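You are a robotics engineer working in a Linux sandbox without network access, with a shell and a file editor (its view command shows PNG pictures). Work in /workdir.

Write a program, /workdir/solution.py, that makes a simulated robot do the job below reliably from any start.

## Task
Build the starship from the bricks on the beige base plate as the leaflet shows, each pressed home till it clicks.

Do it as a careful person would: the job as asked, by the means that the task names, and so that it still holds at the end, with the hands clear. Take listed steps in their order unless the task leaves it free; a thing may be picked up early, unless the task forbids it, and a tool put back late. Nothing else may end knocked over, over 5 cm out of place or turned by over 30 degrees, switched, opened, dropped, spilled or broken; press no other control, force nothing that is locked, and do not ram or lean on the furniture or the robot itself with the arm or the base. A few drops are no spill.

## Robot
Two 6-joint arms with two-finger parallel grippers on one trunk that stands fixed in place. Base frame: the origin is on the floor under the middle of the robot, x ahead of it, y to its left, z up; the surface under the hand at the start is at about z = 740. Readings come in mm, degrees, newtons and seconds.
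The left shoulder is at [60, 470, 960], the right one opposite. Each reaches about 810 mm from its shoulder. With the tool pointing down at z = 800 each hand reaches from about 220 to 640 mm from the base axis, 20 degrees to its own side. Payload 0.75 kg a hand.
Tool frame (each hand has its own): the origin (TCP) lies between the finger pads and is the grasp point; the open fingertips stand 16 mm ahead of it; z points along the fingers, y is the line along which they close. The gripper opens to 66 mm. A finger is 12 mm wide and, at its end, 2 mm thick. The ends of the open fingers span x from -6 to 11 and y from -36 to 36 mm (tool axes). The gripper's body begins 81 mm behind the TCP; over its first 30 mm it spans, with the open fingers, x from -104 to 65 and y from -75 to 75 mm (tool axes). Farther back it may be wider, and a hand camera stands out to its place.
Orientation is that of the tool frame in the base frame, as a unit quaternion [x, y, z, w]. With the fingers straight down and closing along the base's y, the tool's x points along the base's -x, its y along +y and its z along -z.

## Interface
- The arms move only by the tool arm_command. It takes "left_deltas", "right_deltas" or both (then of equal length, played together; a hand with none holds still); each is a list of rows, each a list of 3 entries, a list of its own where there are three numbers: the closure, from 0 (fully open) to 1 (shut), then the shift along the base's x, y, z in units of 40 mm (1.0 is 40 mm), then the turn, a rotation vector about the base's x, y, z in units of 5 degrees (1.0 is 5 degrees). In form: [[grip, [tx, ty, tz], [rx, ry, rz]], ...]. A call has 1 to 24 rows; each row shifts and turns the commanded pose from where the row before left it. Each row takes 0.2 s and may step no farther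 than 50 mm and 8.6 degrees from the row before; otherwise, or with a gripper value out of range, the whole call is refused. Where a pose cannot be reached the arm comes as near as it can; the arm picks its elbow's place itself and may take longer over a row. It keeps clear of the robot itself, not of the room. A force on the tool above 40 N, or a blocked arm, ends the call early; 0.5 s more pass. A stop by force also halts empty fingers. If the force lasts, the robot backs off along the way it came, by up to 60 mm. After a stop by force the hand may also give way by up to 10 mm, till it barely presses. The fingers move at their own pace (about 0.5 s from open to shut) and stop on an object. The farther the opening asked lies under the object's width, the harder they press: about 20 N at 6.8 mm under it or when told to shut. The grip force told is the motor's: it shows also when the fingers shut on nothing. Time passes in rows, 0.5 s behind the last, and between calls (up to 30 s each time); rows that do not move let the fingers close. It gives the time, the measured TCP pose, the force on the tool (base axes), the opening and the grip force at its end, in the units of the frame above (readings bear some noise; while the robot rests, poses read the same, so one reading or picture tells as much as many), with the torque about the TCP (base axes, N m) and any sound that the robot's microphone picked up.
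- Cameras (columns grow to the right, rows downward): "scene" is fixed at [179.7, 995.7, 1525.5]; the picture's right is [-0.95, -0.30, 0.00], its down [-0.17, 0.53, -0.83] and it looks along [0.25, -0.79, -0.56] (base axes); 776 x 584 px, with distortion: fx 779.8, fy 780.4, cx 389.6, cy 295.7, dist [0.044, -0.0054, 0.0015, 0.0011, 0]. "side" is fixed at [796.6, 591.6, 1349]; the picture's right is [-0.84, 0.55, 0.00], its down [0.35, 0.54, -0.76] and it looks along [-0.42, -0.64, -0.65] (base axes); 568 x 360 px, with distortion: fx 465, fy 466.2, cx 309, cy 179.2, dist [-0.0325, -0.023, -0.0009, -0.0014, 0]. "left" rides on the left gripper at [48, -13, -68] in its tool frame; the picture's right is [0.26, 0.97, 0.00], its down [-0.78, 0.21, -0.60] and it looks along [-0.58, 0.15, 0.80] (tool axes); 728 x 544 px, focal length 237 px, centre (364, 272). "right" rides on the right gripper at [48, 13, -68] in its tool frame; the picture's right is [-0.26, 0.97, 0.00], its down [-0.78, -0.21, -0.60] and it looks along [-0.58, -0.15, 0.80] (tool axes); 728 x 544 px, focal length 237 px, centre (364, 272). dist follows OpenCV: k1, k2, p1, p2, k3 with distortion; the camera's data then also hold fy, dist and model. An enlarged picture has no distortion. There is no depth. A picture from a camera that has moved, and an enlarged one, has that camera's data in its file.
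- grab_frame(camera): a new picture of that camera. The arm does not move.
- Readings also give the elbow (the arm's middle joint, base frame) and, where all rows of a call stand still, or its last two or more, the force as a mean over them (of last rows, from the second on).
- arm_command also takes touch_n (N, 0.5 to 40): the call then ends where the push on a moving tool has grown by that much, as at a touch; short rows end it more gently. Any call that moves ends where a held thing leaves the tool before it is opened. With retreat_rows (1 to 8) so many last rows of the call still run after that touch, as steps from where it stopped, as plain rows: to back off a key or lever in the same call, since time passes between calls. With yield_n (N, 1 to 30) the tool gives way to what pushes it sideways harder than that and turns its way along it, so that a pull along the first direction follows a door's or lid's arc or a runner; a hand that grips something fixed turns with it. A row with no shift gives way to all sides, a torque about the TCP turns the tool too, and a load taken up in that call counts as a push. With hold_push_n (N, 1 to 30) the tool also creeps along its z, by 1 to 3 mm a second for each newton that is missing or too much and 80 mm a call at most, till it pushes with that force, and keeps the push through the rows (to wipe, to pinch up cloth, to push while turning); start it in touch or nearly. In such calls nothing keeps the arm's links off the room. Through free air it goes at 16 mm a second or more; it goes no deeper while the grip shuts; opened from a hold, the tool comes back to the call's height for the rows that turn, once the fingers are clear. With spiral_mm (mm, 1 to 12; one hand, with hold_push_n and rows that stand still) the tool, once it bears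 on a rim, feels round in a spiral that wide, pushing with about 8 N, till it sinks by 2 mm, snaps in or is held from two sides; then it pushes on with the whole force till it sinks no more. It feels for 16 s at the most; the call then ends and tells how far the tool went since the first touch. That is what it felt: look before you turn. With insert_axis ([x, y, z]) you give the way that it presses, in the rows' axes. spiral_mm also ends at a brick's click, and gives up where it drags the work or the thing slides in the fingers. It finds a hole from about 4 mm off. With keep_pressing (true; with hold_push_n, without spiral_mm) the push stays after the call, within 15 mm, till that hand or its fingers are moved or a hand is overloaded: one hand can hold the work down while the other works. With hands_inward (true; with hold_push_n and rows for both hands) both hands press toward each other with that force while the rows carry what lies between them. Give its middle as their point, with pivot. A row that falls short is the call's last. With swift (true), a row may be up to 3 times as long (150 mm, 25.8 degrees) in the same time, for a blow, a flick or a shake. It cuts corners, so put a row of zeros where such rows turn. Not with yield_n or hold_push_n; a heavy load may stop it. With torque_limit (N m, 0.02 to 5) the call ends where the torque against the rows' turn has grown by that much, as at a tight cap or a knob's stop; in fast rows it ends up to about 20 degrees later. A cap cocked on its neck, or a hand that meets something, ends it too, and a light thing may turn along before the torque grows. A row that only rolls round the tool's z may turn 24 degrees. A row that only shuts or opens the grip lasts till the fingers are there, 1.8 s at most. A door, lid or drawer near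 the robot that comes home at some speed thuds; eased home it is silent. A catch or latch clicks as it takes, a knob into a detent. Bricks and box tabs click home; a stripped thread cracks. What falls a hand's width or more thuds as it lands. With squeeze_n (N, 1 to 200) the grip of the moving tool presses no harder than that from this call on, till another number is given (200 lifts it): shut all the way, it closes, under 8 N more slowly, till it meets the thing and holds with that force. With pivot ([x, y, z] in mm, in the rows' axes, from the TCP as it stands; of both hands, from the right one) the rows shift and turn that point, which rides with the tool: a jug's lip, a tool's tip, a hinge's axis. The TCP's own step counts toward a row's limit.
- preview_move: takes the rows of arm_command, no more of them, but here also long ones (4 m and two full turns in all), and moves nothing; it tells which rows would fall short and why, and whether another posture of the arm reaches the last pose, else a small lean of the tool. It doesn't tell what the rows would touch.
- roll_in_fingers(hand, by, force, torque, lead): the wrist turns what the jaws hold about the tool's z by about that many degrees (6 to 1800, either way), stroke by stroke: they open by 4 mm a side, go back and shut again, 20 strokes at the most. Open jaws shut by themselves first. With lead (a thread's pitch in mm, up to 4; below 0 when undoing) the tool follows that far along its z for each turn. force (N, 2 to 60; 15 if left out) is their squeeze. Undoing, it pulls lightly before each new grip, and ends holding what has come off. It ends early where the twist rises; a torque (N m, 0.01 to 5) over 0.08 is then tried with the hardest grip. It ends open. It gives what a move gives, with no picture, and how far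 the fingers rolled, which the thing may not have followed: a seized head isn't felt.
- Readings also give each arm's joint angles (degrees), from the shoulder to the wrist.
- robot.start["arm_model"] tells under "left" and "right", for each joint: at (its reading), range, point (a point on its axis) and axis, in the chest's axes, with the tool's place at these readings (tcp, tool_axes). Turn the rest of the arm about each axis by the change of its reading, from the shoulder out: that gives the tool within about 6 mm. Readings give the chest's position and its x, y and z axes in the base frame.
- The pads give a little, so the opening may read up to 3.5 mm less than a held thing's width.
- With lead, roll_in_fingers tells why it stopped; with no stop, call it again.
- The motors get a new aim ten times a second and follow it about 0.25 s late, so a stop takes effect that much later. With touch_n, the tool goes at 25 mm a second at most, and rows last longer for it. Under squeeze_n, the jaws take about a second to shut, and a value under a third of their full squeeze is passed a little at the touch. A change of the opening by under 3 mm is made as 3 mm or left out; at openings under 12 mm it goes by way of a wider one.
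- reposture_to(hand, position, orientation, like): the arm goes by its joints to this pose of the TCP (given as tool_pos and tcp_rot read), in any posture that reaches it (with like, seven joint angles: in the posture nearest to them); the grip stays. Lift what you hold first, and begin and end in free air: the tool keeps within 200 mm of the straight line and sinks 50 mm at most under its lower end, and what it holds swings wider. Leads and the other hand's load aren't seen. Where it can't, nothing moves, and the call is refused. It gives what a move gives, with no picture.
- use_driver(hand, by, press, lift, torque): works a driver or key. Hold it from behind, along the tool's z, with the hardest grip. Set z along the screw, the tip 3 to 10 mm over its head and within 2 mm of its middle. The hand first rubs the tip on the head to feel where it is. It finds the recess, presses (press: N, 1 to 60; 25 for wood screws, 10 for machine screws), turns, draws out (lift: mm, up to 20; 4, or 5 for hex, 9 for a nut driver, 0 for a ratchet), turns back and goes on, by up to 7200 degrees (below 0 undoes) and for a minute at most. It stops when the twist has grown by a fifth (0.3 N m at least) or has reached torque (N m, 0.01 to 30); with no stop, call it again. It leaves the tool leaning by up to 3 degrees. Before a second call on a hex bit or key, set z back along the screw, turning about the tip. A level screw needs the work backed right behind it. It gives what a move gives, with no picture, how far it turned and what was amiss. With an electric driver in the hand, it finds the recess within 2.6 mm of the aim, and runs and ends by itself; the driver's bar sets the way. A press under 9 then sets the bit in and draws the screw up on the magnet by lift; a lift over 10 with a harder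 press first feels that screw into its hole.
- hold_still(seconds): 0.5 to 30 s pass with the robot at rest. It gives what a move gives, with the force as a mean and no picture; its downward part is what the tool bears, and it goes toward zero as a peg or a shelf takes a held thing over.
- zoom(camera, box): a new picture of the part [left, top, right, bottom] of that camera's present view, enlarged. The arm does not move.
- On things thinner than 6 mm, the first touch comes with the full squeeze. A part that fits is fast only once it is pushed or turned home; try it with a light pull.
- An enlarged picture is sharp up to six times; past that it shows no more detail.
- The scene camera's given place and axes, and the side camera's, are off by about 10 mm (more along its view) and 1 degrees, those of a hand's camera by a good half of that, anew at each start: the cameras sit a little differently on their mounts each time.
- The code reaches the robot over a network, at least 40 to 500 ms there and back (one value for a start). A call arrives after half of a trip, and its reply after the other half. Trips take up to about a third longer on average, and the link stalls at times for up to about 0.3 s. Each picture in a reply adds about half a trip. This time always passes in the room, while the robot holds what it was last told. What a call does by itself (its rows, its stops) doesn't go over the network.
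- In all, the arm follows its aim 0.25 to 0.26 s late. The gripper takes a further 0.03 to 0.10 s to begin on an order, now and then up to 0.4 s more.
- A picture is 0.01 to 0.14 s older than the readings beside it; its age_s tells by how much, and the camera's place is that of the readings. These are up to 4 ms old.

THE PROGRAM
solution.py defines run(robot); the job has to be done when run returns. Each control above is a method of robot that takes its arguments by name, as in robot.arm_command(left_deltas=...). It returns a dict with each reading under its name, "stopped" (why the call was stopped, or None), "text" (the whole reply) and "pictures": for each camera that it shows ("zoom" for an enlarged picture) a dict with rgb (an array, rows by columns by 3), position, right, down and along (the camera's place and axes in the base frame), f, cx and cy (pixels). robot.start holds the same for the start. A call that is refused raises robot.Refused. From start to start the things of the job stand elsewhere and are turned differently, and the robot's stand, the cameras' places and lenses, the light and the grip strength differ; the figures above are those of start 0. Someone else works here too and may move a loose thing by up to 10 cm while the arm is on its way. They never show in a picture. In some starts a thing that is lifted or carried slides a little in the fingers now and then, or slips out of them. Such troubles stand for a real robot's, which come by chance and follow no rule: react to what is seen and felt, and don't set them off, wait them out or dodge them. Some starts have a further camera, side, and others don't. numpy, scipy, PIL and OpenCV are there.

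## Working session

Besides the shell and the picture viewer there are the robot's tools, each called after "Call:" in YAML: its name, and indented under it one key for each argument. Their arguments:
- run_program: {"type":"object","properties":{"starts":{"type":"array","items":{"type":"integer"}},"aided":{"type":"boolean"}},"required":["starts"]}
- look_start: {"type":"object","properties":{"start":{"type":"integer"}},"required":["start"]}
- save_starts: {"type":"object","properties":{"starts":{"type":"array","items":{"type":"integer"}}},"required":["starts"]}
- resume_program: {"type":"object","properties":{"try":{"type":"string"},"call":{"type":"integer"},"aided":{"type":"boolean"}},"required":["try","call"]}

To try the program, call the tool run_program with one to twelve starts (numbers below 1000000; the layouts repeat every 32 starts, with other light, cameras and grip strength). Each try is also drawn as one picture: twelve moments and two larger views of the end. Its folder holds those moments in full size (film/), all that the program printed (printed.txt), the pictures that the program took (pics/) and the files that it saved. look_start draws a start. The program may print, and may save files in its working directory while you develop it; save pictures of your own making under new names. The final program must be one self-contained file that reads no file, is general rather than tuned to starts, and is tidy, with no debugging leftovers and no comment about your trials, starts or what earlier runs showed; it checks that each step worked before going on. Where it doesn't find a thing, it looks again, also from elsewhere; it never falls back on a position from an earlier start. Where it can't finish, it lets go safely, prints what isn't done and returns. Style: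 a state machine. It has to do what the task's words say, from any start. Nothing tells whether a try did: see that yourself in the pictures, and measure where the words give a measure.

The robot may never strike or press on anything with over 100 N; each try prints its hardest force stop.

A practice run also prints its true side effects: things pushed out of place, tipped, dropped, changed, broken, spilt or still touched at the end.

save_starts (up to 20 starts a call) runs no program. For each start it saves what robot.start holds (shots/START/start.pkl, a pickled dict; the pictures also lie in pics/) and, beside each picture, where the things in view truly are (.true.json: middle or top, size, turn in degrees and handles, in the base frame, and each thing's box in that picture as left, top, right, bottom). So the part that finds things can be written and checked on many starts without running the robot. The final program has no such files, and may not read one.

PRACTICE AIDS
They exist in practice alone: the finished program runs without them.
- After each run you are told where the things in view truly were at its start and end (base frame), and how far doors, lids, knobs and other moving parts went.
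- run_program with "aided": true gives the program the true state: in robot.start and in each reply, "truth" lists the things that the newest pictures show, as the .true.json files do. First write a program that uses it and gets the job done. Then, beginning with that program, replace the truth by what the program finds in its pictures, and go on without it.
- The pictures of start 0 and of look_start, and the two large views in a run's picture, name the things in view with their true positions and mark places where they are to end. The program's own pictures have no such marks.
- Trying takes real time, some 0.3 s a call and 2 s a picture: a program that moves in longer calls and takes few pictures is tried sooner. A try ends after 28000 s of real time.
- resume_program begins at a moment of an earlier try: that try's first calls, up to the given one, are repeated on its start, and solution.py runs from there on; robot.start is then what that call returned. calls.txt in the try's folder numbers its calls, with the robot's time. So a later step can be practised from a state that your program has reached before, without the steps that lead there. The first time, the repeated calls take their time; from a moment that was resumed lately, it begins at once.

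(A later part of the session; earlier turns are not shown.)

```bash
cd /workdir; grep -h " text " runs/027_start6/log.txt | cut -c1-200 | grep -v "left_\|right_\|chest" | head -20; for s in 6 7 13 24; do echo ==== $s; grep -v " text \|    id \|camera" runs/027_start$s/log.txt | cut -c1-165 | grep -A200 -m1 "APPROACH" | grep "APPROACH\|corners\| out \|slide\|push\|HEARD\|STOP\|LAND\|TAMP\|hold\|RELEASE"; done
```

```text
[0]      text time: 0.0
[4]      text left joints allow a turn about the tool's z of: [190.0, -160.0]
[5]      text 2.40 times; it has an f, cx and cy of its own
[7]      text right joints allow a turn about the tool's z of: [160.0, -190.0]
[115]      text heard: click
==== 6
[100] APPROACH t=183 cost 2.0
[100]    corners [(-1, -1), (1, -1), (-1, 1)] tilt 5 heading 2 bearing 48 J [49. 55. 56. -2. 66. 52.] away [0. 0.]
[103]    approach out [1.41 0.76] h 26.26 rot [ 9.1 -6.6  0.2]  b 0.76 pl 0.83 0.97 [ 0.6  0.6 -0.  -0.1] Fz 2.4
[103] LAND t=189 
[106]    land     out [1.73 0.50] h 0.99 rot [ 9.7 -7.1  0.3]  b 0.70 pl 0.81 0.93 [ 0.1  0.1  0.2 -0. ] Fz 6.7
[107]       slide meant [-2.6 -1.4] got [-3.  -2.3 -0. ] joints [  -4    4   10  -19 -120   47]
[108]    hook     out [0.08 -0.16] h 1.10 rot [10.4 -7.7  0.5]  b 0.73 pl 0.81 0.94 [-1.3 -1.5 -0.  -0.5] Fz 2.2
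[110]    level    out [0.03 -0.14] h 1.02 rot [ 0.7 -0.7  0.1] mid h 1.24 mis 0.17 b 0.75 pl 0.83 0.97 [-1.8 -1.3 -0.3 -0.1] Fz 3.9
[111]    push 15 F [3.3, 3.5, 15.1]
[113]    press    out [0.09 -0.13] h 0.37 rot [ 0.6 -0.5  0.2] mid h 0.54 mis 0.47 b 0.72 pl 0.83 0.97 [ 0.8  1.   0.1 -0.2] Fz 15.1
[114]    push 22 F [6.5, 6.8, 20.4]
[115]      HEARD click
[116]    push 2 F [-1.2, 0.5, 1.3]
[116] RELEASE t=207 
[119]    verify   out [0.06 -0.21] h 0.09 rot [ 1.3 -0.1  0.2] mid h 0.23 mis 0.51 b 0.72 pl 0.80 0.78 [ 0.9  0.5 -0.3 -0.1] Fz -3.1
[130]    hold True 0.86 [ 0.2  0.1 -0.5 -0.1  0.4  0.5] w 14.4 32.6
[130] APPROACH t=223 cost 4.4
[130]    corners [(-1, 1)] tilt 15 heading 1 bearing 45 J [ 49.  56.  56. -12.  59.  58.] away [-1. -0.]
[132]    approach out [3.75 2.49] h 27.06 rot [-9.3 -6.8  0.1]  b 0.77 pl 0.78 0.95 [ 0.1  0.4  0.3 -0.1] Fz 1.6
[132] LAND t=227 
[135]    land     out [2.83 1.31] h 1.94 rot [-9.4 -6.6  0.2]  b 0.77 pl 0.79 0.94 [ 0.6 -0.8 -0.1  0. ] Fz 9.1
[136]       slide meant [-1.9 -0.4] got [-2.3 -0.4 -1.1] joints [ 22   5   7 -11  20   7]
[137]    hook     out [0.73 0.86] h 1.04 rot [-9.  -6.7  0.4]  b 0.73 pl 0.80 0.93 [-0.3 -0.  -0.1  0. ] Fz 4.7
[138]       slide meant [-1.6 -1.8] got [-0.6 -1.5  0.2] joints [ 11  -5   9   9 -25 -12]
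[139]    hook     out [-0.05 -0.21] h 0.94 rot [-9.2 -6.4  0.4]  b 0.71 pl 0.80 0.90 [ 0.1 -0.4  0.3  0.3] Fz 4.5
[141]    level    out [-0.21 -0.17] h 1.37 rot [-0.5  0.2  0.1] mid h 1.36 mis 0.13 b 0.73 pl 0.79 0.94 [ 1.  -1.3 -0.  -0.2] Fz 5.6
[142]    push 15 F [3.5, 2.8, 14.7]
[144]    press    out [-0.10 -0.17] h 0.44 rot [-0.6 -0.2  0.2] mid h 0.53 mis 0.54 b 0.72 pl 0.79 0.94 [-1.1  1.4 -0.1 -0.3] Fz 15.5
[145]    push 22 F [4.5, 5.4, 19.6]
[146]      HEARD click
[147]    push 2 F [-1.9, -2.0, 1.5]
[147] RELEASE t=248 
[150]    verify   out [0.34 -0.15] h -0.38 rot [-0.5 -0.   0.3] mid h -0.32 mis 0.45 b 0.72 pl 0.80 0.96 [-1.5  1.  -0.1 -0.3] Fz -3.1
[187]    hold True 0.86 [-0.2  0.  -0.4 -0.6  0.3  0.4] w 14.4 32.7
==== 7
[107] APPROACH t=238 cost 5.2
[107]    corners [(1, -1), (1, 1), (-1, 1), (-1, -1)] tilt 21 heading 1 bearing 48 J [ 54.  47.  74. -20.  45.  63.] away [0. 0.]
[109]    approach out [3.30 0.26] h 26.01 rot [9.4 7.3 0.2]  b 0.76 pl 0.77 0.86 [-0.6  0.7 -0.4 -0. ] Fz 1.9
[109] LAND t=245 
[112]    land     out [2.32 -0.48] h 1.66 rot [9.3 7.1 0.1]  b 0.73 pl 0.75 0.92 [-0.1  0.2 -0.1 -0.1] Fz 5.2
[113]       slide meant [-1.4  1.4] got [-1.5  0.7 -1.3] joints [  3  24 -40  20  88 -11]
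[114]    hook     out [0.24 -0.23] h 0.42 rot [ 8.8  7.4 -0.1]  b 0.72 pl 0.76 0.91 [ 0.7  0.5 -0.   0.1] Fz 2.9
[116]    level    out [0.40 0.12] h 1.25 rot [ 0.1 -1.  -0.3] mid h 1.03 mis 0.46 b 0.68 pl 0.75 0.87 [ 1.4 -1.9 -0.2 -0.4] Fz 3.5
[118]    level    out [0.43 -0.09] h 1.17 rot [ 0.2 -1.   0.2] mid h 0.97 mis 0.38 b 0.67 pl 0.74 0.87 [ 1.6 -2.5  0.  -0. ] Fz 7.2
[119]    push 15 F [3.5, 3.1, 13.5]
[121]    press    out [0.32 0.10] h 0.10 rot [ 1.   0.3 -0.2] mid h 0.24 mis 0.42 b 0.68 pl 0.74 0.87 [-2.2  2.3 -0.3 -0.6] Fz 14.9
[122]    push 22 F [6.1, 6.8, 16.1]
[123]      HEARD click
[124]    push 2 F [1.9, 2.7, 0.2]
[124] RELEASE t=267 
[127]    verify   out [0.10 -0.03] h -0.27 rot [0.1 0.5 0. ] mid h -0.15 mis 0.55 b 0.68 pl 0.80 0.97 [-3.1  2.7  0.4 -1.4] Fz -3.8
[142]    hold True 0.71 [ 0.6  0.1  0.2 -1.1  0.6 -0.5] w 30.8 20.7
[165]    hold True 0.77 [1.4 0.  0.8 0.3 0.3 0. ] w 14.8 20.8
[165] APPROACH t=333 cost 4.5
[165]    corners [(1, -1)] tilt 10 heading 0 bearing 45 J [48. 57. 54. -7. 62. 50.] away [1. 0.]
[167]    approach out [1.52 1.33] h 21.63 rot [9.3 6.9 0.2]  b 0.67 pl 0.72 0.93 [ 1.4  0.3 -0.1 -0.1] Fz 1.4
[167] LAND t=337 
[170]    land     out [1.86 1.19] h 0.58 rot [ 9.1  6.8 -0. ]  b 0.66 pl 0.76 0.91 [-0.  -0.3 -0.2  0. ] Fz 5.9
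[171]       slide meant [-2.8 -2.1] got [-1.6  0.2  0. ] joints [ 11 -12  21  -7  12  -3]
[172]    hook     out [1.35 0.90] h 0.42 rot [8.6 6.3 0.1]  b 0.65 pl 0.76 0.91 [-0.8  0.5  0.  -0.1] Fz 7.2
[173]       slide meant [-2.2 -1.8] got [-2.1  0.7  0. ] joints [  9 -19  35  -1  16 -11]
[174]    hook     out [1.13 0.54] h 0.30 rot [8.3 6.  0.3]  b 0.65 pl 0.76 0.92 [-1.6  1.   0.  -0. ] Fz 5.0
[175]       slide meant [-2.  -1.4] got [-4.9 -1.4 -0.1] joints [ 44 -27  52  -4   9  -5]
[176]    hook     out [0.75 -0.06] h 0.07 rot [7.7 6.2 0.3]  b 0.58 pl 0.75 0.92 [-4.5 -0.7 -0.   0.3] Fz 3.6
[177]       slide meant [-1.6 -0.9] got [-3.5 -0.7 -1. ] joints [28 -3 22  0 19  7]
[178]    hook     out [0.65 -0.25] h -0.32 rot [7.3 4.9 0.2]  b 0.60 pl 0.76 0.92 [-3.2 -0.4 -0.2  0.2] Fz 3.9
[179]       slide meant [-1.6 -0.9] got [-0.8  0.2  0. ] joints [ 6 -2  2 -6 16  0]
[180]    hook     out [0.51 -0.19] h -0.20 rot [6.7 4.8 0.3]  b 0.58 pl 0.76 0.91 [-0.7  0.2  0.2  0. ] Fz 6.5
[180] LAND t=358 
[184]    land     out [0.51 -0.10] h -0.03 rot [ 8.8  6.8 -0.2]  b 0.62 pl 0.76 0.90 [ 1.7  2.2 -0.   0. ] Fz 6.4
[185]       slide meant [-1.4 -0.9] got [-0.7  0.6  0. ] joints [  3   1  -6 -12  31   5]
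[186]    hook     out [0.49 -0.18] h 0.03 rot [9.  6.9 0. ]  b 0.60 pl 0.76 0.89 [-0.7  0.6  0.  -0.1] Fz 4.0
[187]       slide meant [-1.4 -0.9] got [-1.4  0.9  0. ] joints [  7   0  -6 -17  50   4]
[188]    hook     out [0.40 -0.17] h 0.04 rot [8.3 7.4 0.3]  b 0.59 pl 0.76 0.89 [-1.4  0.9  0.1 -0. ] Fz 4.8
[189]       slide meant [-1.3 -0.9] got [-2.3 -0.2 -0.2] joints [15  1 -1  1 39 -2]
[190]    hook     out [0.49 -0.20] h -0.13 rot [8.3 7.4 0.1]  b 0.63 pl 0.76 0.89 [-2.3 -0.1 -0.2  0.2] Fz 5.5
[191]       slide meant [-1.4 -0.9] got [-1.   0.7  0.1] joints [  2  13 -33  -9  69   0]
[192]    hook     out [0.55 -0.11] h -0.14 rot [7.6 7.4 0.2]  b 0.60 pl 0.76 0.89 [-0.9  0.7  0.1 -0.1] Fz 4.0
[193]       slide meant [-1.5 -0.9] got [-1.3  0.8 -0.2] joints [  5  12 -26 -11  65  -8]
[194]    hook     out [0.61 -0.24] h -0.24 rot [7.6 7.7 0.4]  b 0.63 pl 0.76 0.91 [-1.3  0.8 -0.2  0.1] Fz 4.0
[194] LAND t=376 
[198]    hold True 0.65 [ 0.5  0.  -0.7  0.  -1.3 -0. ] w 14.8 21.1
[198]    land     out [0.98 0.29] h 0.87 rot [9.2 5.8 0.3]  b 0.65 pl 0.76 0.88 [ 0.9  0.1  0.3 -0.3] Fz 0.7
[199]       slide meant [-1.9 -1.2] got [-1.4 -1.1  0.2] joints [18  0 -7 -7 16  0]
[200]    hook     out [0.44 -0.11] h 0.09 rot [9.  7.4 0.3]  b 0.62 pl 0.76 0.88 [-0.8 -0.6  0.2  0.2] Fz 3.1
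[201]       slide meant [-1.3 -0.9] got [-0.5  0.4 -0.6] joints [  4  -4  19  -9 -11   8]
[202]    hook     out [0.57 -0.16] h -0.10 rot [8.9 7.  0.2]  b 0.62 pl 0.76 0.88 [-0.5  0.4 -0.5  0. ] Fz 4.3
[203]       slide meant [-1.5 -0.9] got [-1.4  0.3 -1. ] joints [  3   0  18   9   2 -11]
[204]    hook     out [0.25 -0.20] h 0.27 rot [8.1 3.  0.2]  b 0.56 pl 0.76 0.88 [-0.8  0.6  0.2 -0.1] Fz 3.8
[206]    level    out [0.39 -0.13] h 0.48 rot [ 1.  -0.1  0. ] mid h 0.55 mis 0.19 b 0.52 pl 0.76 0.95 [ 0.1 -0.6  0.  -0.1] Fz 4.7
[207]    push 15 F [0.8, 0.5, 11.7]
[209]    hold True 0.49 [ 0.2  0.1 -0.9 -1.7  0.2  0.2] w 14.8 21.0
[209]    press    out [0.08 -0.21] h 0.31 rot [2.3 0.3 0.1] mid h 0.57 mis 0.24 b 0.49 pl 0.75 0.95 [-1.   1.2 -0.2 -0.2] Fz 11.7
[210]    push 22 F [2.1, 1.9, 17.3]
[212]    hold True 0.51 [-0.6 -0.1 -0.5  2.   0.4  0. ] w 14.8 20.9
[212]    press    out [0.54 0.00] h -0.77 rot [ 0.1  0.7 -0. ] mid h -0.59 mis 0.30 b 0.51 pl 0.76 0.93 [-1.   1.1 -0.  -0.1] Fz 17.4
[213]    push 2 F [6.8, 6.6, 3.6]
[213] RELEASE t=403 
[216]    verify   out [0.16 0.04] h -0.57 rot [-0.3  1.1 -0.1] mid h -0.35 mis 0.30 b 0.51 pl 0.74 0.97 [-0.2  0.   0.4  0.1] Fz -3.1
[216] TAMP t=406 
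[222]      HEARD click
[222]    push 24 F [1.2, 1.2, 19.7]
[223]    push 0 F [-4.5, -4.6, 1.1]
[226]    verify   out [0.29 0.06] h -0.81 rot [ 0.3  0.5 -0. ] mid h -0.68 mis 0.30 b 0.51 pl 0.74 0.96 [ 0.1  0.  -0.2  0. ] Fz -2.4
==== 13
[104] APPROACH t=227 cost 1.3
[104]    corners [(1, -1), (1, 1), (-1, -1)] tilt 0 heading 78 bearing 44 J [ 44.  56.  54.  -1.  70. -31.] away [0. 0.]
[106]    approach out [1.17 0.51] h 26.00 rot [8.3 7.7 0.2]  b 0.53 pl 0.79 0.96 [-0.1  1.1 -0.7 -0. ] Fz 3.1
[106] LAND t=233 
[109]    land     out [1.36 1.06] h 0.43 rot [8.8 7.  0.3]  b 0.53 pl 0.77 0.95 [ 0.2  0.1 -0.2 -0. ] Fz 5.5
[110]       slide meant [-2.3 -2. ] got [-2.6 -2.9  0.3] joints [ -14    0    4    1 -106    0]
[111]    hook     out [-0.40 -0.18] h 0.48 rot [ 9.2  7.9 -0. ]  b 0.55 pl 0.77 0.96 [-0.9 -1.6  0.2  0.3] Fz 1.9
[113]    level    out [-0.21 0.01] h 0.66 rot [-0.2  0.2  0.2] mid h 0.69 mis 0.13 b 0.56 pl 0.77 0.89 [-1.  -1.  -0.5  0. ] Fz 2.9
[114]    push 15 F [4.7, 4.2, 13.7]
[116]    press    out [-0.16 -0.00] h 0.00 rot [0.1 0.2 0.3] mid h 0.05 mis 0.44 b 0.57 pl 0.77 0.88 [ 0.3 -0.4  0.1 -0. ] Fz 15.4
[117]    push 22 F [1.2, 0.0, 20.8]
[118]      HEARD click
[119]    push 2 F [5.5, 5.7, 5.3]
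[119] RELEASE t=253 
[122]    verify   out [-0.44 0.21] h -0.76 rot [-2.6  0.3  0.4] mid h -0.92 mis 0.56 b 0.57 pl 0.73 0.75 [ 0.4  3.8 -0.1 -0.8] Fz -3.3
[139]    hold True 0.73 [-4.8 -0.3  2.1 -0.   0.1 -1.3] w 15.2 20.9
[182]    hold True 0.91 [ 0.4 -0.   0.2  0.5 -0.2  0.6] w 31.4 21.1
==== 24
[125] APPROACH t=221 cost 5.3
[125]    corners [(-1, 1), (-1, -1), (1, 1)] tilt 11 heading 45 bearing 40 J [41. 53. 60.  0. 56. -3.] away [0. 0.]
[127]    approach out [1.02 0.49] h 26.36 rot [-8.4 -7.  -0.2]  b 0.73 pl 0.80 0.95 [ 0.7 -0.3 -0.2 -0.2] Fz 1.8
[127] LAND t=224 
[130]    land     out [1.46 0.05] h 0.93 rot [-8.6 -7.  -0.1]  b 0.71 pl 0.77 0.92 [-0.5 -0.6 -0.4  0. ] Fz 6.9
[131]       slide meant [-2.4 -1. ] got [-3.6 -0.7  0.3] joints [ -12    4    3    4 -111  -21]
[132]    hook     out [-0.07 0.04] h 0.99 rot [-8.6 -7.9 -0.1]  b 0.72 pl 0.76 0.92 [-2.  -0.6  0.2  0.3] Fz 2.1
[134]    level    out [0.00 0.07] h 0.92 rot [-0.1 -0.9  0.2] mid h 1.13 mis 0.15 b 0.70 pl 0.78 0.95 [-3.2  0.  -0.   0.1] Fz 4.6
[135]    push 15 F [5.7, 4.7, 13.0]
[137]    press    out [0.08 0.07] h 0.35 rot [ 0.1 -0.7  0.3] mid h 0.50 mis 0.46 b 0.73 pl 0.79 0.96 [ 1.6 -0.2 -0.1 -0. ] Fz 11.3
[138]    push 22 F [7.1, 4.9, 19.9]
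[140]    hold True 0.75 [-0.1  0.  -0.8 -0.6  0.2  0.3] w 14.6 33.3
[140]    press    out [0.03 0.06] h 0.22 rot [ 0.6 -0.3  0.1] mid h 0.25 mis 0.58 b 0.75 pl 0.79 0.96 [ 1.1 -0.   0.   0.2] Fz 18.3
[141]      HEARD click
[141]    push 28 F [8.5, 7.5, 24.4]
[142]    push 2 F [1.8, 1.3, 0.4]
[142] RELEASE t=244 
[146]    verify   out [0.06 0.16] h 0.23 rot [1.3 0.2 0.2] mid h 0.06 mis 0.58 b 0.75 pl 0.80 0.96 [ 0.6  0.4 -0.1 -0.1] Fz -3.5
[178]    hold True 0.73 [-0.5 -0.  -0.9  0.2 -0.6  0.2] w 14.6 33.0
[199]    hold True 0.84 [ 0.   0.   1.4  1.3 -1.5 -0.3] w 14.6 32.9
[199] APPROACH t=344 cost 5.9
[199]    corners [(1, 1), (1, -1)] tilt 13 heading 46 bearing 40 J [41. 53. 61.  1. 53. -4.] away [1. 0.]
[201]    approach out [1.23 1.70] h 25.49 rot [-9.   8.2 -0.1]  b 0.76 pl 0.76 0.94 [-0.4 -0.3 -0.6 -0.1] Fz 1.1
[201] LAND t=348 
[204]    land     out [2.07 1.99] h 1.74 rot [-8.1  7.3  0.4]  b 0.74 pl 0.75 0.90 [ 0.6 -0.3 -0.1  0. ] Fz 5.7
[205]       slide meant [-1.2 -1.1] got [-1.4 -1.1 -0.5] joints [-13   1   0   9  30 -24]
[206]    hook     out [0.23 0.89] h 1.09 rot [-7.7  7.3  0.3]  b 0.68 pl 0.75 0.92 [ 0.7 -0.1  0.1 -0.1] Fz 1.1
[207]       slide meant [-1.1 -1.8] got [-1.1 -0.9 -0.5] joints [-14  -3  14  16   7  -7]
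[208]    hook     out [0.21 0.18] h 0.62 rot [-7.4  7.3  0.1]  b 0.67 pl 0.76 0.93 [-1.  -0.2 -0.1  0.2] Fz 3.8
[210]    level    out [0.16 0.30] h 1.29 rot [-0.2 -0.9  0.4] mid h 1.10 mis 0.34 b 0.66 pl 0.75 0.92 [ 1.1 -0.6  0.5 -0.1] Fz -1.7
[211]    push 15 F [2.2, 2.5, 13.2]
[213]    press    out [0.19 0.28] h 0.58 rot [-0.1 -0.5  0.4] mid h 0.47 mis 0.33 b 0.64 pl 0.74 0.92 [-1.6 -0.2  0.2  0.3] Fz 11.1
[214]    push 22 F [5.7, 4.6, 19.0]
[215]      HEARD click
[216]    push 2 F [5.0, 4.5, 0.0]
[216] RELEASE t=369 
[219]    verify   out [0.25 0.35] h -0.21 rot [2.  0.1 0.3] mid h -0.36 mis 0.62 b 0.64 pl 0.76 0.91 [-0.8  0.6 -0.2  0.2] Fz -3.0
[231]    hold True 0.67 [ 1.4  0.6 -2.   0.4 -3.6  0.4] w 14.6 32.7
[252]    hold True 0.73 [-0.6  0.5  0.4  1.3 -2.6 -0. ] w 14.6 32.7
[252] APPROACH t=420 cost 6.7
[252]    corners [(1, 1)] tilt 17 heading 47 bearing 40 J [40. 56. 57.  2. 51. -6.] away [1. 0.]
[254]    hold True 0.66 [ 0.5 -0.1 -1.2 -0.3  0.9 -0.1] w 14.6 33.1
[254]    approach out [-1.43 0.60] h 25.33 rot [-8.5  8.1 -0. ]  b 0.66 pl 0.71 0.89 [ 0.3  0.2 -0.7  0.1] Fz 0.7
[254] LAND t=424 
[257]    hold True 0.50 [-1.1 -0.   1.2  0.3 -3.8  0.1] w 14.6 33.1
[257]    land     out [1.05 1.73] h 3.41 rot [-9.2  2.5  0.6]  b 0.50 pl 0.77 0.87 [ 4.7 -0.7  0.2 -0.5] Fz 9.2
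[258]       slide meant [-0.2 -0.8] got [ 0.1 -0.2  0. ] joints [ -4  -4   9   8 -12  -3]
[259]    hold True 0.53 [-0.5 -0.2  0.9 -0.4 -0.5  0.2] w 14.6 33.1
[259]    hook     out [1.72 1.40] h 2.76 rot [-8.6  2.   0.5]  b 0.53 pl 0.77 0.87 [ 0.1 -0.2  0.1  0. ] Fz 7.0
```

```bash
cd /workdir; for s in 6 13; do echo ==== $s; grep -v " text \|camera\|corners\| out \|slide\|push\|HEARD\|LAND\|RELEASE" runs/027_start$s/log.txt | cut -c1-175 | awk '/CHOOSE/{c=1} c||/SURVEY|IDENTIFY|home|LAY/' | awk '/   id/{n++; if(n>6)next} !/   id/{if(n>6)print "   ... "n" ids"; n=0} {print}'; done
```

```text
==== 6
[34] SURVEY t=62 [-0.4  0.  -0.4  1.8 -0.8  2.2] [ 0.4  0.1  0.  -1.7 -0.7 -3.6]
[59] IDENTIFY t=102 
[87] LAY_OUT t=160 
[87]    home [0. 0. 0. 0. 0. 0.] cost 3.5 missing ['white 2x3 slope', 'white 2x3 slope']
[87] CHOOSE t=160 built 0, loose 20 drift [0. 0. 0.]
[87] INSPECT t=160 dark grey 2x4 for 2 at [308. -26. 745.]: right cost 2.8 tilt 4 heading 137 twist 0 opening 24
[91]    id [308. -26. 745.] dark grey 2x4 0.83 [-0.6 -0.1 -0.4] down [-0. -0. -1.] 1.1s
[91] GRASP t=173 dark grey 2x4 for 2 at [307. -27. 745.]: right cost 2.8 tilt 5 heading 137 twist 0 opening 24 corr [-0.1  0.1 -0.4]
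[97]    settle True 0 [-0.1 -0.1 -0.7  0.1 -0.  -0.2]
[100]    hold True 0.74 [-0.1  0.   0.4  0.5  0.   0.3] w 14.4 32.8
[100] APPROACH t=183 cost 2.0
[119] CHOOSE t=210 built 1, loose 19 drift [ 0.7  0.2 -1. ]
[119] INSPECT t=210 dark grey 2x4 for 2 at [355.  28. 754.]: right cost 7.0 tilt 15 heading -12 twist 0 opening 24
[121]    id [355.  28. 754.] dark grey 2x4 0.76 [ 0.1 -0.3 -0.3] down [-0. -0. -1.] 1.1s
[121] GRASP t=213 dark grey 2x4 for 2 at [355.  28. 754.]: right cost 7.0 tilt 14 heading -12 twist 0 opening 24 corr [ 0.2 -0.1 -0.3]
[127]    settle True 0 [ 0.1  0.7 -0.4  0.2 -0.   0. ]
[130]    hold True 0.86 [ 0.2  0.1 -0.5 -0.1  0.4  0.5] w 14.4 32.6
[130] APPROACH t=223 cost 4.4
[150] CHOOSE t=251 built 2, loose 18 drift [-0.3 -0.1 -1.6]
[150] INSPECT t=251 white 2x3 slope for 3 at [286. -98. 750.]: right cost 14.7 tilt -12 heading 86 twist 0 opening 24
[152]    id [286. -98. 750.] none 1.1s
[152] SEARCH t=256 
[154]    find_plate True [ 0.5  0.3 -0.2 -0.  -0.3 -0. ]
[154] SURVEY t=260 [-0.4  0.  -0.4  1.8 -0.8  2.2] [ 0.4  0.1  0.  -1.7 -0.7 -3.6]
[156] IDENTIFY t=264 
[157]      travel miss [-1.1 -1.9 -5.7 -0.5  0.3 -0.1] joints [ 57.  17. 110.   2.  41.   1.]
[158]    id [286. -98. 750.] grey 2x6 0.61 [-28.1  -1.6   0.9] down [-0.3  0.9 -0. ] 6.6s
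[160]    id [277. -17. 752.] white 2x3 slope 0.73 [-3.5 -4.5 -7.1] down [-0.3 -0.1 -1. ] 2.5s
[162]    id [420. -53. 758.] grey 2x6 0.57 [ -2.1 -22.2  -8.5] down [ 0.   0.2 -1. ] 6.7s
[164]    id [ 434. -129.  754.] white 2x4 0.88 [-1.  -0.9 -0.2] down [ 0.  0. -1.] 1.1s
[166]    id [ 509. -214.  754.] grey 2x6 0.81 [-5.8 -6.   0.1] down [ 0.  0. -1.] 1.2s
[168]    id [ 580. -316.  754.] white 2x4 0.92 [-0.2 -0.1 -0.4] down [-0.  0. -1.] 1.2s
   ... 8 ids
[174] CHOOSE t=312 built 2, loose 19 drift [ 0.2  0.2 -1.6]
[174] INSPECT t=312 white 2x4 for None at [ 432. -130.  754.]: right cost 7.4 tilt 0 heading -32 twist 0 opening 24
[178]    id [ 432. -130.  754.] white 2x4 0.85 [-0.2 -0.6 -0.5] down [ 0. -0. -1.] 1.1s
[178] GRASP t=321 white 2x4 for None at [ 432. -131.  754.]: right cost 7.4 tilt 0 heading -32 twist 0 opening 24 corr [ 0.1 -0.1 -0.5]
[184]    settle True 0 [ 0.9  0.9  0.3  0.3 -0.3 -0.3]
[187]    hold True 0.86 [-0.2  0.  -0.4 -0.6  0.3  0.4] w 14.4 32.7
[187] SET_DOWN t=331 
[187]    setting_down 8.1 [ 396. -139.  769.] tilt 0 heading 29
[192]    id [ 394. -139.  754.] white 2x4 0.85 [-0.  -0.  -0.2] down [ 0. -0. -1.] 1.1s
[192] CHOOSE t=341 built 2, loose 19 drift [ 0.2  0.2 -1.6]
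[192] INSPECT t=341 grey 2x6 for None at [418. -75. 749.]: right cost 61.8! tilt 0 heading 89 twist 0 opening 24
[194]    id [418. -75. 749.] grey 2x6 0.58 [-0.8  1.7 -2.5] down [-0.1  0.  -1. ] 6.7s
[194] GRASP t=346 grey 2x6 for None at [417. -73. 747.]: right cost 61.8! tilt 0 heading 90 twist 0 opening 24 corr [0. 0. 0.]
[205]    settle False 5 [-2.1 -2.6 -4.9 -2.5  2.6 -0. ]
[206] MISSED t=364 
[209]    id [417. -73. 747.] none 7.1s
[209] SEARCH t=367 
[210]      travel miss [ 2.3  2.7  8.   0.6 -0.7 -0.2] joints [45. 37. 68.  2. 64.  2.]
[211]    find_plate True [ 8.1  3.4  0.  -0.1  0.4  2.2]
[211] SURVEY t=377 [-0.4  0.  -0.4  1.8 -0.8  2.2] [ 0.4  0.1  0.  -1.7 -0.7 -3.6]
[235]      travel miss [-2.1  0.3 -6.1 -0.   1.3  0.1] joints [  3. -25. 123.  -2.  82.  -0.]
[236] IDENTIFY t=420 
[237]      travel miss [-4.1  2.1 -5.8  0.7  0.8 -0.2] joints [ 38.   3. 131. -13.  36.  40.]
[238]    id [347. 275. 752.] grey 2x6 0.59 [16.3  0.1 11.5] down [0.4 0.9 0.1] 6.7s
[240]    id [428. 275. 752.] none 7.4s
[241]    id [461. 275. 752.] grey 2x6 0.56 [15.1  8.  10.3] down [ 0.9 -0.3 -0. ] 6.8s
[243]    id [609. 272. 752.] black round 0.56 [-6.9  0.1 -0.2] down [0.3 1.  0.2] 7.2s
[244]    id [555. 276. 752.] grey 2x6 0.59 [-21.9  -2.3  -8.6] down [-0.4  0.9  0.2] 6.6s
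[246]    id [493. 143. 754.] grey 2x6 0.87 [-0.   0.5  0.8] down [ 0.  0. -1.] 1.2s
[247]      travel miss [-4.2  0.9 -4.4  0.2  1.3 -0.1] joints [ 17. -19. 124.  -2.  74.  14.]
[250]    id [417. -73. 747.] none 6.8s
[251]    id [425. -50. 758.] white 2x2 slope 0.57 [-3.1  0.6 -0.7] down [-0.9  0.4 -0.1] 6.6s
[253]    id [ 503. -220.  754.] grey 2x6 0.77 [-0.   0.4 -0.2] down [-0. -0. -1.] 1.1s
[255]    id [ 535. -359.  752.] none 7.1s
[257]    id [ 607. -357.  752.] grey 2x6 0.58 [-21.1  -0.   -8.1] down [-0.1  1.   0. ] 7.2s
[259]    id [ 345. -358.  752.] grey 2x6 0.59 [17.4 -2.9  4.2] down [-0.1  1.  -0. ] 7.2s
   ... 8 ids
[264]      travel miss [169.3  87.8  43.4   1.   -0.2   0.1] joints [ 26.  67.  28.   7.  77. -30.]
[265]    id [781. -69. 752.] white 2x2 slope 0.72 [ -6.    3.5 -11.3] down [ 0.8 -0.2  0.6] 2.6s
[265] FINISH t=552 
[267] built 2 t=560 real=777 grasp=4 missed=1 set_down=1 dropped=0 search=2 land=2 hook=5 level=2 press=2 tamp=0 stop=0
[267] {'reposture_to': 12, 'reposture_to#': 13, 'arm_command': 457, 'arm_command#': 139, 'zoom': 114, 'zoom#': 115} cpu 184 16:34:21
==== 13
[34] SURVEY t=69 [-0.6 -0.2  0.3 -0.1  1.5 -2.5] [ 0.2 -0.2  0.3  1.  -1.2 -3.4]
[59] IDENTIFY t=113 
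[91] LAY_OUT t=206 
[91]    home [0. 0. 0. 0. 0. 0.] cost 2.1 missing []
[91] CHOOSE t=206 built 0, loose 21 drift [0. 0. 0.]
[91] INSPECT t=206 dark grey 2x4 for 2 at [340. -34. 754.]: right cost 1.6 tilt 0 heading -9 twist 0 opening 24
[94]    id [340. -34. 754.] dark grey 2x4 0.78 [ 0.9 -1.1 -1.9] down [ 0.  0. -1.] 1.3s
[94] GRASP t=214 dark grey 2x4 for 2 at [340. -34. 754.]: right cost 1.6 tilt 0 heading -10 twist 0 opening 24 corr [ 0.8 -0.4 -1.9]
[101]    settle True 1 [-0.3 -0.3  0.1 -0.3  0.2  0. ]
[104]    hold True 0.69 [ 0.5  0.  -0.   0.1  0.3  0.2] w 14.9 21.5
[104] APPROACH t=227 cost 1.3
[122] CHOOSE t=257 built 1, loose 20 drift [-1.4  1.3 -0.6]
[122] INSPECT t=257 dark grey 2x4 for 2 at [633.  69. 746.]: left cost 59.4 tilt 40 heading -44 twist 45 opening 41
[123]      travel miss [-2.5 -1.3 -5.7 -0.4  1.3 -0.4] joints [ 16. -19. 124.  -1.  75.  19.]
[126]    id [633.  69. 746.] dark grey 2x4 0.84 [2.7 3.3 0.2] down [ 0. -0.  1.] 1.4s
[126] GRASP t=268 dark grey 2x4 for 2 at [636.  72. 746.]: left cost 59.0 tilt 39 heading -43 twist 45 opening 41 corr [-0.2  0.1  0.2]
[136]    settle True 4 [ 0.7 -0.4 -0.3 -1.2  0.1 -0.2]
[139]    hold True 0.73 [-4.8 -0.3  2.1 -0.   0.1 -1.3] w 15.2 20.9
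[139]    setting_down 38.5 [372.  13. 778.] tilt -35 heading -165
[139] SET_DOWN t=285 
[139]    setting_down 38.5 [372.  13. 778.] tilt -35 heading -165
[145]    id [382.  12. 765.] white 2x4 0.87 [ 12.7   3.3 -10.4] down [-0.  -0.1  1. ] 1.1s
[145] CHOOSE t=299 built 1, loose 20 drift [-1.4  1.3 -0.6]
[145] SEARCH t=299 
[150]    find_plate True [ 0.8  0.2  1.  -0.2  0.1  0.1]
[150] SURVEY t=314 [-0.6 -0.2  0.3 -0.1  1.5 -2.5] [ 0.2 -0.2  0.3  1.  -1.2 -3.4]
[150] IDENTIFY t=314 
[152]    id [475. -82. 758.] none 6.4s
[154]    id [ 586. -172.  754.] white 2x4 0.85 [ 0.4 -0.   0.4] down [ 0.  0. -1.] 1.1s
[156]    id [ 532. -246.  754.] white 2x4 0.86 [ 0.1 -0.1  0.6] down [ 0.  0. -1.] 1.1s
[158]    id [ 304. -115.  746.] grey 2x6 0.76 [-0.2 -0.4 -1.7] down [-0. -0.  1.] 1.1s
[159]      travel miss [142.4  80.2  30.3  -0.2   0.4   0.2] joints [29. 67. 28. -1. 73.  2.]
[160]    id [754. -68. 739.] white 2x3 slope 0.67 [  2.   -0.3 -25.5] down [ 0.4 -0.3  0.9] 2.7s
[163]      travel miss [-0.2  1.7 -8.4  0.2  0.7  0.2] joints [33. 63. 42.  3. 21. -1.]
[164]    id [727.  20. 757.] white 2x3 0.70 [  0.3 -12.   11.8] down [-0.4  0.1 -0.9] 2.8s
[166]    id [480. 125. 754.] grey 2x6 0.85 [ 0.7  0.  -0.1] down [-0.  0. -1.] 1.2s
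[168]    id [395.  16. 756.] dark grey 2x4 0.81 [ 1.7 -1.  -1.4] down [ 0. -0.  1.] 1.1s
[168] CHOOSE t=369 built 1, loose 20 drift [-0.7  1.6 -0.5]
[168] INSPECT t=369 dark grey 2x4 for 2 at [396.  15. 756.]: right cost 33.9 tilt 35 heading 106 twist 0 opening 40
[171]      travel miss [ 2.2  1.5  6.6  0.5 -0.7 -0.5] joints [ 45.  49.  71.  40.  51. -82.]
[172]    id [396.  15. 756.] dark grey 2x4 0.75 [-0.2  0.2 -1.5] down [ 0. -0.  1.] 1.2s
[172] GRASP t=381 dark grey 2x4 for 2 at [396.  13. 756.]: right cost 33.9 tilt 35 heading 105 twist 0 opening 40 corr [-0.2  2.  -1.5]
[179]    settle True 1 [ 0.1 -0.6  0.   0.8  0.7 -0.6]
[182]    hold True 0.91 [ 0.4 -0.   0.2  0.5 -0.2  0.6] w 31.4 21.1
[182]    setting_down 31.0 [ 387. -129.  767.] tilt -35 heading 119
[182] SET_DOWN t=394 
[182]    setting_down 31.0 [ 387. -129.  767.] tilt -35 heading 119
[187]    id [ 394. -138.  757.] dark grey 2x4 0.84 [  6.1 -11.2  -3.9] down [ 0. -0.  1.] 1.1s
[187] CHOOSE t=405 built 1, loose 20 drift [-0.7  1.6 -0.5]
[187] INSPECT t=405 dark grey 2x4 for 2 at [ 399. -149.  756.]: right cost 37.0 tilt -34 heading 120 twist 0 opening 40
[189]    id [ 399. -149.  756.] white 2x4 0.91 [ 0.   0.  -2.5] down [-0.  -0.1  1. ] 1.1s
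[189] CHOOSE t=409 built 1, loose 20 drift [-0.7  1.6 -0.5]
[189] SEARCH t=409 
[191]    find_plate True [ 0.  -0.2  0.  -0.   0.   0. ]
[191] SURVEY t=415 [-0.6 -0.2  0.3 -0.1  1.5 -2.5] [ 0.2 -0.2  0.3  1.  -1.2 -3.4]
[205]      travel miss [ 0.5 -1.2 -6.2  0.9  0.6 -0.1] joints [52.  5. 91.  0. 81. 54.]
[207]      travel miss [-0.8 -1.2 -7.7  0.6  0.8 -0.4] joints [39. 26. 62. -2. 88. 42.]
[215]      travel miss [-1.  -0.7 -6.6 -0.1  1.5  0. ] joints [  2. -22. 120.  -0.  79.   4.]
[216] FINISH t=462 
[217] built 1 t=463 real=555 grasp=3 missed=0 set_down=2 dropped=0 search=2 land=1 hook=2 level=1 press=1 tamp=0 stop=0
[217] {'reposture_to': 15, 'reposture_to#': 14, 'arm_command': 337, 'arm_command#': 112, 'zoom': 90, 'zoom#': 91} cpu 100 16:30:39
```

```bash
cd /workdir/dev; cat see.py; python3 see.py -c4 027_start13 126 139 145 168 172 182 187 189; ls /tmp/*.png | head
```

```text
"""see.py RUN_START n1 n2 ... : pictures of a run with the fits drawn in"""
from env import *
def parts_of(m): return [(PLATE,np.eye(4))]+[(LEAFLET[k].shape,LEAFLET[k].cell) for k in m['before']['built']]
def overlay(m,plain=False):
    p=picture_of(m); im=np.clip(p.rgb[...,::-1],0,255).astype(np.uint8).copy()
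    if plain: return im
    if 'plate' in m: draw(p,parts_of(m),m['plate'],im,(255,255,0))
    if 'fit' in m: draw(p.unmasked(),[(SHAPES[m['before']['brick'][1]],np.eye(4))],m['fit'],im)
    if m.get('found'): draw(p,[(SHAPES[m['found'][1]],np.eye(4))],m['found'][2],im)
    if 'spot' in m: cv2.circle(im,tuple(np.int32(p.project(m['spot']))),4,(0,255,255),1)
    return im
def metas(name): return {m['n']:m for m in run_pics('/workdir/runs/'+name)}
if __name__=='__main__':
    ims=[];L=[]; plain='-p' in sys.argv; cols=3; scale=0.66
    for a in sys.argv[1:]:
        if a.startswith('-c'): cols=int(a[2:]); scale=min(1,2/cols)
        elif a=='-p': pass
        elif '_' in a: M=metas(a); run=a
        else: m=M[int(a)]; ims.append(overlay(m,plain)); L.append('%s %s %s'%(run.split('start')[1],a,m['tag']))
    mont(ims,'/tmp/v.png',cols,scale,L)
/tmp/a.png
/tmp/b.png
/tmp/l.png
/tmp/l2.png
/tmp/leaf.png
/tmp/m0.png
/tmp/m1.png
/tmp/p.png
/tmp/v.png
```

View /tmp/v.png

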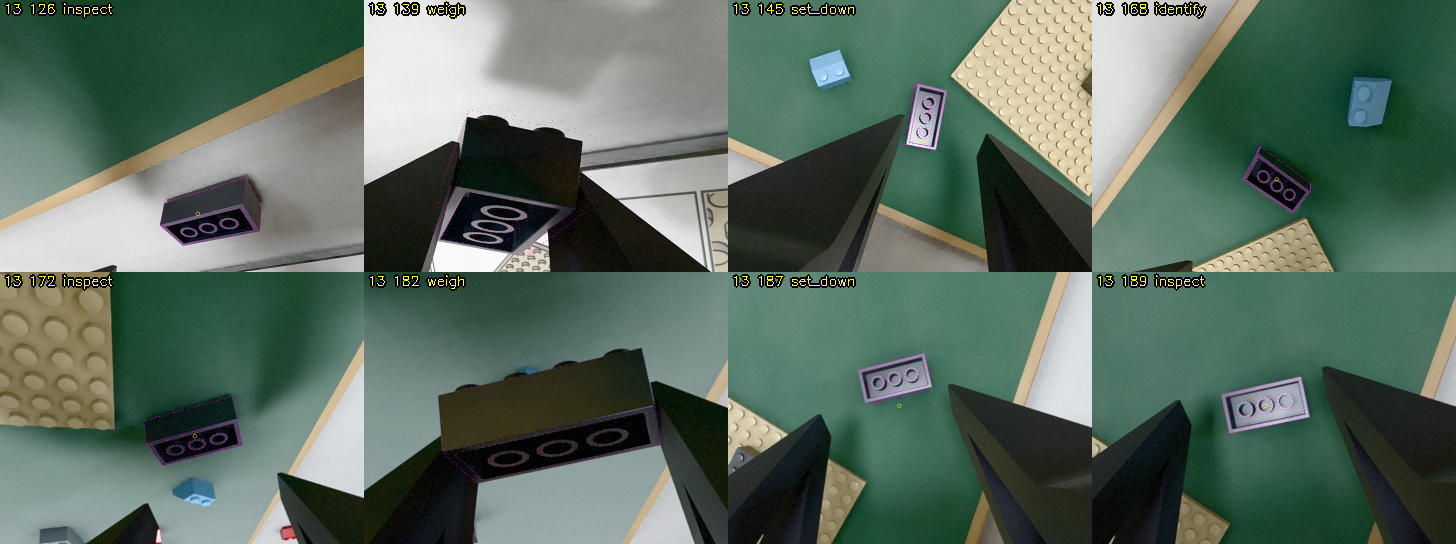

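```bash
cd /workdir; sed -n '138,230p' src/e_finding.py; cat src/b_shapes.py
```

```text
def roll_out(shape, downs):
    """What points down, in its own frame, once a brick that is let go with these pointing down has come to rest."""
    spokes = shape.extremes - shape.middle
    for _ in range(45):
        lowest = spokes[(downs @ spokes.T).argmax(-1)]
        downs = unit(downs - 0.05 * unit(lowest - downs * dot(lowest, downs)[..., None]))
    return downs


def rotations_of(shape, downs, leans=(np.eye(3),), step=10):
    for down, lean in itertools.product(downs, leans):
        full = 360 // shape.symmetry if abs(down[2]) > 0.999 else 360
        for yaw in range(0, full, step):
            yield lean @ turn(Z * yaw) @ turn_onto(down, -Z)


class Matcher:
    """Tries shapes in many attitudes on the part of a picture around a spot."""
    SURE = 0.72
    LEANS = [turn(turn(Z * direction) @ X * 24) for direction in range(0, 360, 45)]

    def __init__(self, picture, spot, reach, others):
        """others: the bricks, as (shape, pose), that are known already."""
        scale = min(2.2, picture.scale_at(spot), 36 / reach)
        self.others = [(s, where, 0.0) for s, where in others if np.linalg.norm(where[:3, 3] - spot) < 50 + reach]
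        beside = [apply(where, s.corners) for s, where, _ in self.others
                  if np.linalg.norm(where[:2, 3] - spot[:2]) > s.high[0] + 2]
        self.spot, self.view = spot, picture.aimed(spot, 30 + reach, scale).without(beside, 0.0)
        self.maps = EdgeMaps(self.view, 2, int(reach * scale))
        self.fine = picture.aimed(spot, 32 + reach, min(7.0, picture.scale_at(spot)))
        self.waiting, self.fits = {}, {}

    def offer(self, shape, rotations):
        for rotation in rotations:
            where = pose(rotation, self.spot)
            points, tangents, weights, _ = shape.edges(apply(inverse(where), self.view.eye))
            score, shift = self.maps.best_shift(apply(where, points), tangents @ rotation.T, weights)
            self.waiting.setdefault(shape, []).append((score, swung(self.view, where, shift)))

    def refine(self, shape, where, reaches=(1.8, 1.2, 0.8, 0.5, 0.4)):
        fit = fit_pose(self.fine, [(shape, np.eye(4))], where, [6] * 3 + [8] * 3, reaches, self.others)
        if any(other.contains(apply(inverse(at), fit.pose[:3, 3]), 1.0) or shape.contains(apply(inverse(fit.pose), at[:3, 3]), 1.0)
               for other, at, _ in self.others):
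            fit = Fit(where)
        self.fits[shape] = max(self.fits.get(shape, fit), fit, key=lambda f: f.score)

    def best(self, keep):
        """Fits the best offers of each shape; returns the shape and fit that explain the most."""
        for shape, offers in self.waiting.items():
            offers.sort(key=lambda offer: -offer[0])
            for _, where in offers[:keep]:
                self.refine(shape, where)
            del offers[:keep]
        shape = max(self.fits, key=lambda s: self.fits[s].score)
        self.refine(shape, self.fits[shape].pose, (1.2, 0.8, 0.8, 0.5, 0.4))
        return shape, self.fits[shape]

    def identify(self, shapes):
        """Tries bricks that lie flat, then ones that lean upright, then ones that lean any way."""
        for downs, leans, keep in ((slice(None), [np.eye(3)], 4), (slice(1), self.LEANS, 6), (slice(1, None), self.LEANS, 8)):
            for shape in shapes:
                self.offer(shape, rotations_of(shape, resting_downs(shape)[downs], leans, 10 if keep < 8 else 15))
            shape, fit = self.best(keep)
            if fit.share > self.SURE - 0.03 * (keep - 4) or fit.share < 0.3:
                break
        return shape, fit


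def calibrate_joints(arms, views, plate):
    """Sets the arms' joint offsets so that all views (arm, joints, plate as seen) agree on one level plate.

    Returns the plate's pose and each view's misfit in mm.
    """
    def plate_of(values):
        return pose(turn(Z * values[-1]), (*values[-3:-1], PLATE_Z))

    def misfits(values):
        rows = []
        for arm, joints, seen in views:
            offsets = values[6 * arms.index(arm):][:6]
            rows.append(difference(arm.chain.tool(joints + offsets) @ arm.mount @ seen, plate_of(values)))
        return np.array(rows) * [1, 1, 1, 3, 3, 3]

    start = np.r_[np.ravel([arm.offsets for arm in arms]), plate[:2, 3], heading_of(plate[:3, 0])]
    values = least_squares(lambda v: np.r_[misfits(v).ravel(), v[:-3] / 2.5], start, loss="soft_l1", f_scale=2.0).x
    for k, arm in enumerate(arms):
        arm.offsets = values[6 * k:6 * k + 6]
    return plate_of(values), np.linalg.norm(misfits(values), axis=1)

# ---------------------------------------------------------------------------
# Shapes: the edges that a camera can see of a brick, the plate or a finger
# ---------------------------------------------------------------------------

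PITCH, HEIGHT, STUD_RADIUS, STUD_HEIGHT = 8.0, 9.6, 2.4, 1.7
PLATE_STUDS, PLATE_THICKNESS = 14, 3.2
WALL, LIP, PLAY = 1.3, 1.7, 0.1


class Solid:
    """A convex body with studs on top, and points along its edges."""

    def __init__(self, corners, studs=(), smooth=False, spacing=1.0):
        self.corners = np.array(corners, float)
        self.low, self.high = self.corners.min(0), self.corners.max(0)
        self.studs = np.array(studs, float).reshape(-1, 2)
        self.smooth = smooth
        hull = ConvexHull(self.corners)
        self.planes = np.unique(hull.equations.round(6), axis=0)
        self.rows = []
        for s, (simplex, around) in enumerate(zip(hull.simplices, hull.neighbors)):
            for k, other in enumerate(around):
                first, second = hull.equations[[s, other], :3]
                if other > s and first @ second < 0.97:
                    self.add_line(*self.corners[np.delete(simplex, k)], first, second, spacing)
        top = self.high[2]
        for x, y in self.studs:
            self.add_circle((x, y, top + STUD_HEIGHT), STUD_RADIUS, Z)
            self.add_circle((x, y, top), STUD_RADIUS, Z, hollow=True)
        self.gather()

    def add_line(self, a, b, first, second, spacing=1.0, detail=False):
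        a, b = np.array(a, float), np.array(b, float)
        length = np.linalg.norm(b - a)
        count = max(1, round(length / spacing))
        for t in (np.arange(count) + 0.5) / count:
            self.rows.append([*(a + t * (b - a)), *(b - a) / length, *first, *second, length / count, False, detail])

    def add_circle(self, middle, radius, facing, hollow=False, walled=True, count=12):
        for a in np.arange(count) * 2 * np.pi / count:
            out = np.array([np.cos(a), np.sin(a), 0])
            self.rows.append([*(middle + radius * out), -out[1], out[0], 0, *facing, *(out if walled else facing),
                              2 * np.pi * radius / count, hollow, True])

    def gather(self):
        rows = np.array(self.rows, float)
        self.points, self.tangents, self.first, self.second = (rows[:, k:k + 3] for k in (0, 3, 6, 9))
        self.lengths, self.hollow, self.detail = rows[:, 12], rows[:, 13] > 0, rows[:, 14] > 0

    def hides(self, eye, points, margin=0.0):
        """Which of the points lie behind this body, seen from the eye (all in its own frame)."""
        normals, offsets = self.planes[:, :3], self.planes[:, 3] - margin
        at_point, at_eye = points @ normals.T + offsets + 0.05, normals @ eye + offsets + 0.05
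        crossing = at_point / np.where(np.abs(at_point - at_eye) < 1e-9, 1e-9, at_point - at_eye)
        enter = np.where(at_point > at_eye, crossing, 0).max(1).clip(min=0)
        leave = np.where(at_point <= at_eye, crossing, 1).min(1).clip(max=1)
        return enter < leave

    def contains(self, point, margin=0.0):
        return (self.planes[:, :3] @ point + self.planes[:, 3]).max() < margin

    def studs_hide(self, eye, points):
        """Which of the points lie behind one of the studs."""
        hidden = np.zeros(len(points), bool)
        if not 0 < len(self.studs) <= 12:
            return hidden
        rays = eye - points
        rise = np.where(np.abs(rays[:, 2]) < 1e-6, 1e-6, rays[:, 2])
        for height in (0.5, 1.1, STUD_HEIGHT - 0.05):
            t = (self.high[2] + height - points[:, 2]) / rise
            spots = points[:, None, :2] + (t[:, None] * rays[:, :2])[:, None] - self.studs
            hidden |= (t > 0) & ((spots ** 2).sum(2).min(1) < (STUD_RADIUS - 0.1) ** 2)
        return hidden

    def edges(self, eye):
        """Points, tangents, weights and 'is a detail' of the edges that face the eye (in the body's frame)."""
        rays = unit(eye - self.points)
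        a, b = (self.first * rays).sum(1), (self.second * rays).sum(1)
        seen = np.where(self.hollow, np.minimum(a, b) > 0.15, np.maximum(a, b) > 0.03)
        seen[seen] = ~(self.hides(eye, self.points[seen]) | self.studs_hide(eye, self.points[seen]))
        far_rim_of_stud = self.detail & (b < 0) & (a > 0.3)
        weights = self.lengths * np.linalg.norm(np.cross(self.tangents, rays), axis=1)
        weights *= np.where(far_rim_of_stud, 0.4, 1.0)
        found = self.points[seen], self.tangents[seen], weights[seen], self.detail[seen]
        reach = np.linalg.norm(eye[:2])
        if not self.smooth or reach < 2 * self.high[0]:
            return found
        angles = np.arctan2(eye[1], eye[0]) + np.array([-1, 1]) * np.arccos(self.high[0] / reach)
        flanks = np.array([[self.high[0] * np.cos(t), self.high[0] * np.sin(t), z]
                           for t in angles for z in np.linspace(self.low[2] + 0.6, self.high[2] - 0.6, 8)])
        extra = flanks, np.tile(Z, (16, 1)), np.full(16, 1.2 * reach / np.linalg.norm(eye)), np.zeros(16, bool)
        return tuple(np.concatenate(pair) for pair in zip(found, extra))


def box_corners(low, high):
    return np.array(list(itertools.product(*zip(low, high))), float)


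def stud_grid(along, across):
    return [((i - (along - 1) / 2) * PITCH, (j - (across - 1) / 2) * PITCH)
            for i in range(along) for j in range(across)]


def complete(shape):
    """Adds the hull around a solid and its studs, and a sparse set of points on its edges."""
    top = shape.high[2] + STUD_HEIGHT
    caps = [(x + STUD_RADIUS * np.cos(a), y + STUD_RADIUS * np.sin(a), top)
            for x, y in shape.studs for a in np.arange(8) * np.pi / 4]
    hull = ConvexHull(np.vstack([shape.corners, caps]))
    shape.extremes, shape.outer = hull.points[hull.vertices], np.unique(hull.equations.round(6), axis=0)
    shape.outline = np.vstack([shape.extremes, shape.points[~shape.detail]])
    return shape


def brick_shape(name, length, form):
    """A brick two studs wide. Its origin is the middle of its body; a slope falls toward +x."""
    x, y, z = length * PITCH / 2 - PLAY, PITCH - PLAY, HEIGHT / 2
    studs = stud_grid(length, 2)
    if form == "round":
        ring = np.arange(40) * np.pi / 20
        corners = [(y * np.cos(a), y * np.sin(a), h) for a in ring for h in (-z, z)]
    elif form == "slope":
        profile = [(-x, -z), (x, -z), (x, LIP - z), (PITCH - x - PLAY, z), (-x, z)]
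        corners, studs = [(u, v, w) for u, w in profile for v in (-y, y)], studs[:2]
    else:
        corners = box_corners((-x, -y, -z), (x, y, z))
    shape = Solid(corners, studs, smooth=form == "round")
    if form == "round":
        shape.add_circle((0, 0, -z), y - WALL, -Z, walled=False, count=32)
    else:
        inner = np.array([(1, 1), (-1, 1), (-1, -1), (1, -1)]) * (x - WALL, y - WALL)
        for a, b in zip(inner, np.roll(inner, 1, axis=0)):
            shape.add_line((*a, -z), (*b, -z), -Z, -Z, detail=True)
    for (u, _), radius in itertools.product(stud_grid(length - 1, 1), (3.25, STUD_RADIUS)):
        shape.add_circle((u, 0, -z), radius, -Z, walled=False)
    shape.gather()
    shape.name, shape.form, shape.length = name, form, length
    shape.symmetry = 1 if form == "slope" else 4 if length == 2 else 2
    shape.middle = np.array([0.5 - length if form == "slope" else 0.0, 0.0, 0.0])
    return complete(shape)


SHAPES = {name: brick_shape(name, length, form) for name, length, form in (
    ("2x2", 2, "box"), ("2x3", 3, "box"), ("2x4", 4, "box"), ("2x6", 6, "box"),
    ("2x2 slope", 2, "slope"), ("2x3 slope", 3, "slope"), ("round", 2, "round"))}
PLATE_HALF = PLATE_STUDS * PITCH / 2 - PLAY
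PLATE = complete(Solid(box_corners((-PLATE_HALF, -PLATE_HALF, -PLATE_THICKNESS), (PLATE_HALF, PLATE_HALF, 0)),
                       stud_grid(PLATE_STUDS, PLATE_STUDS)))
```

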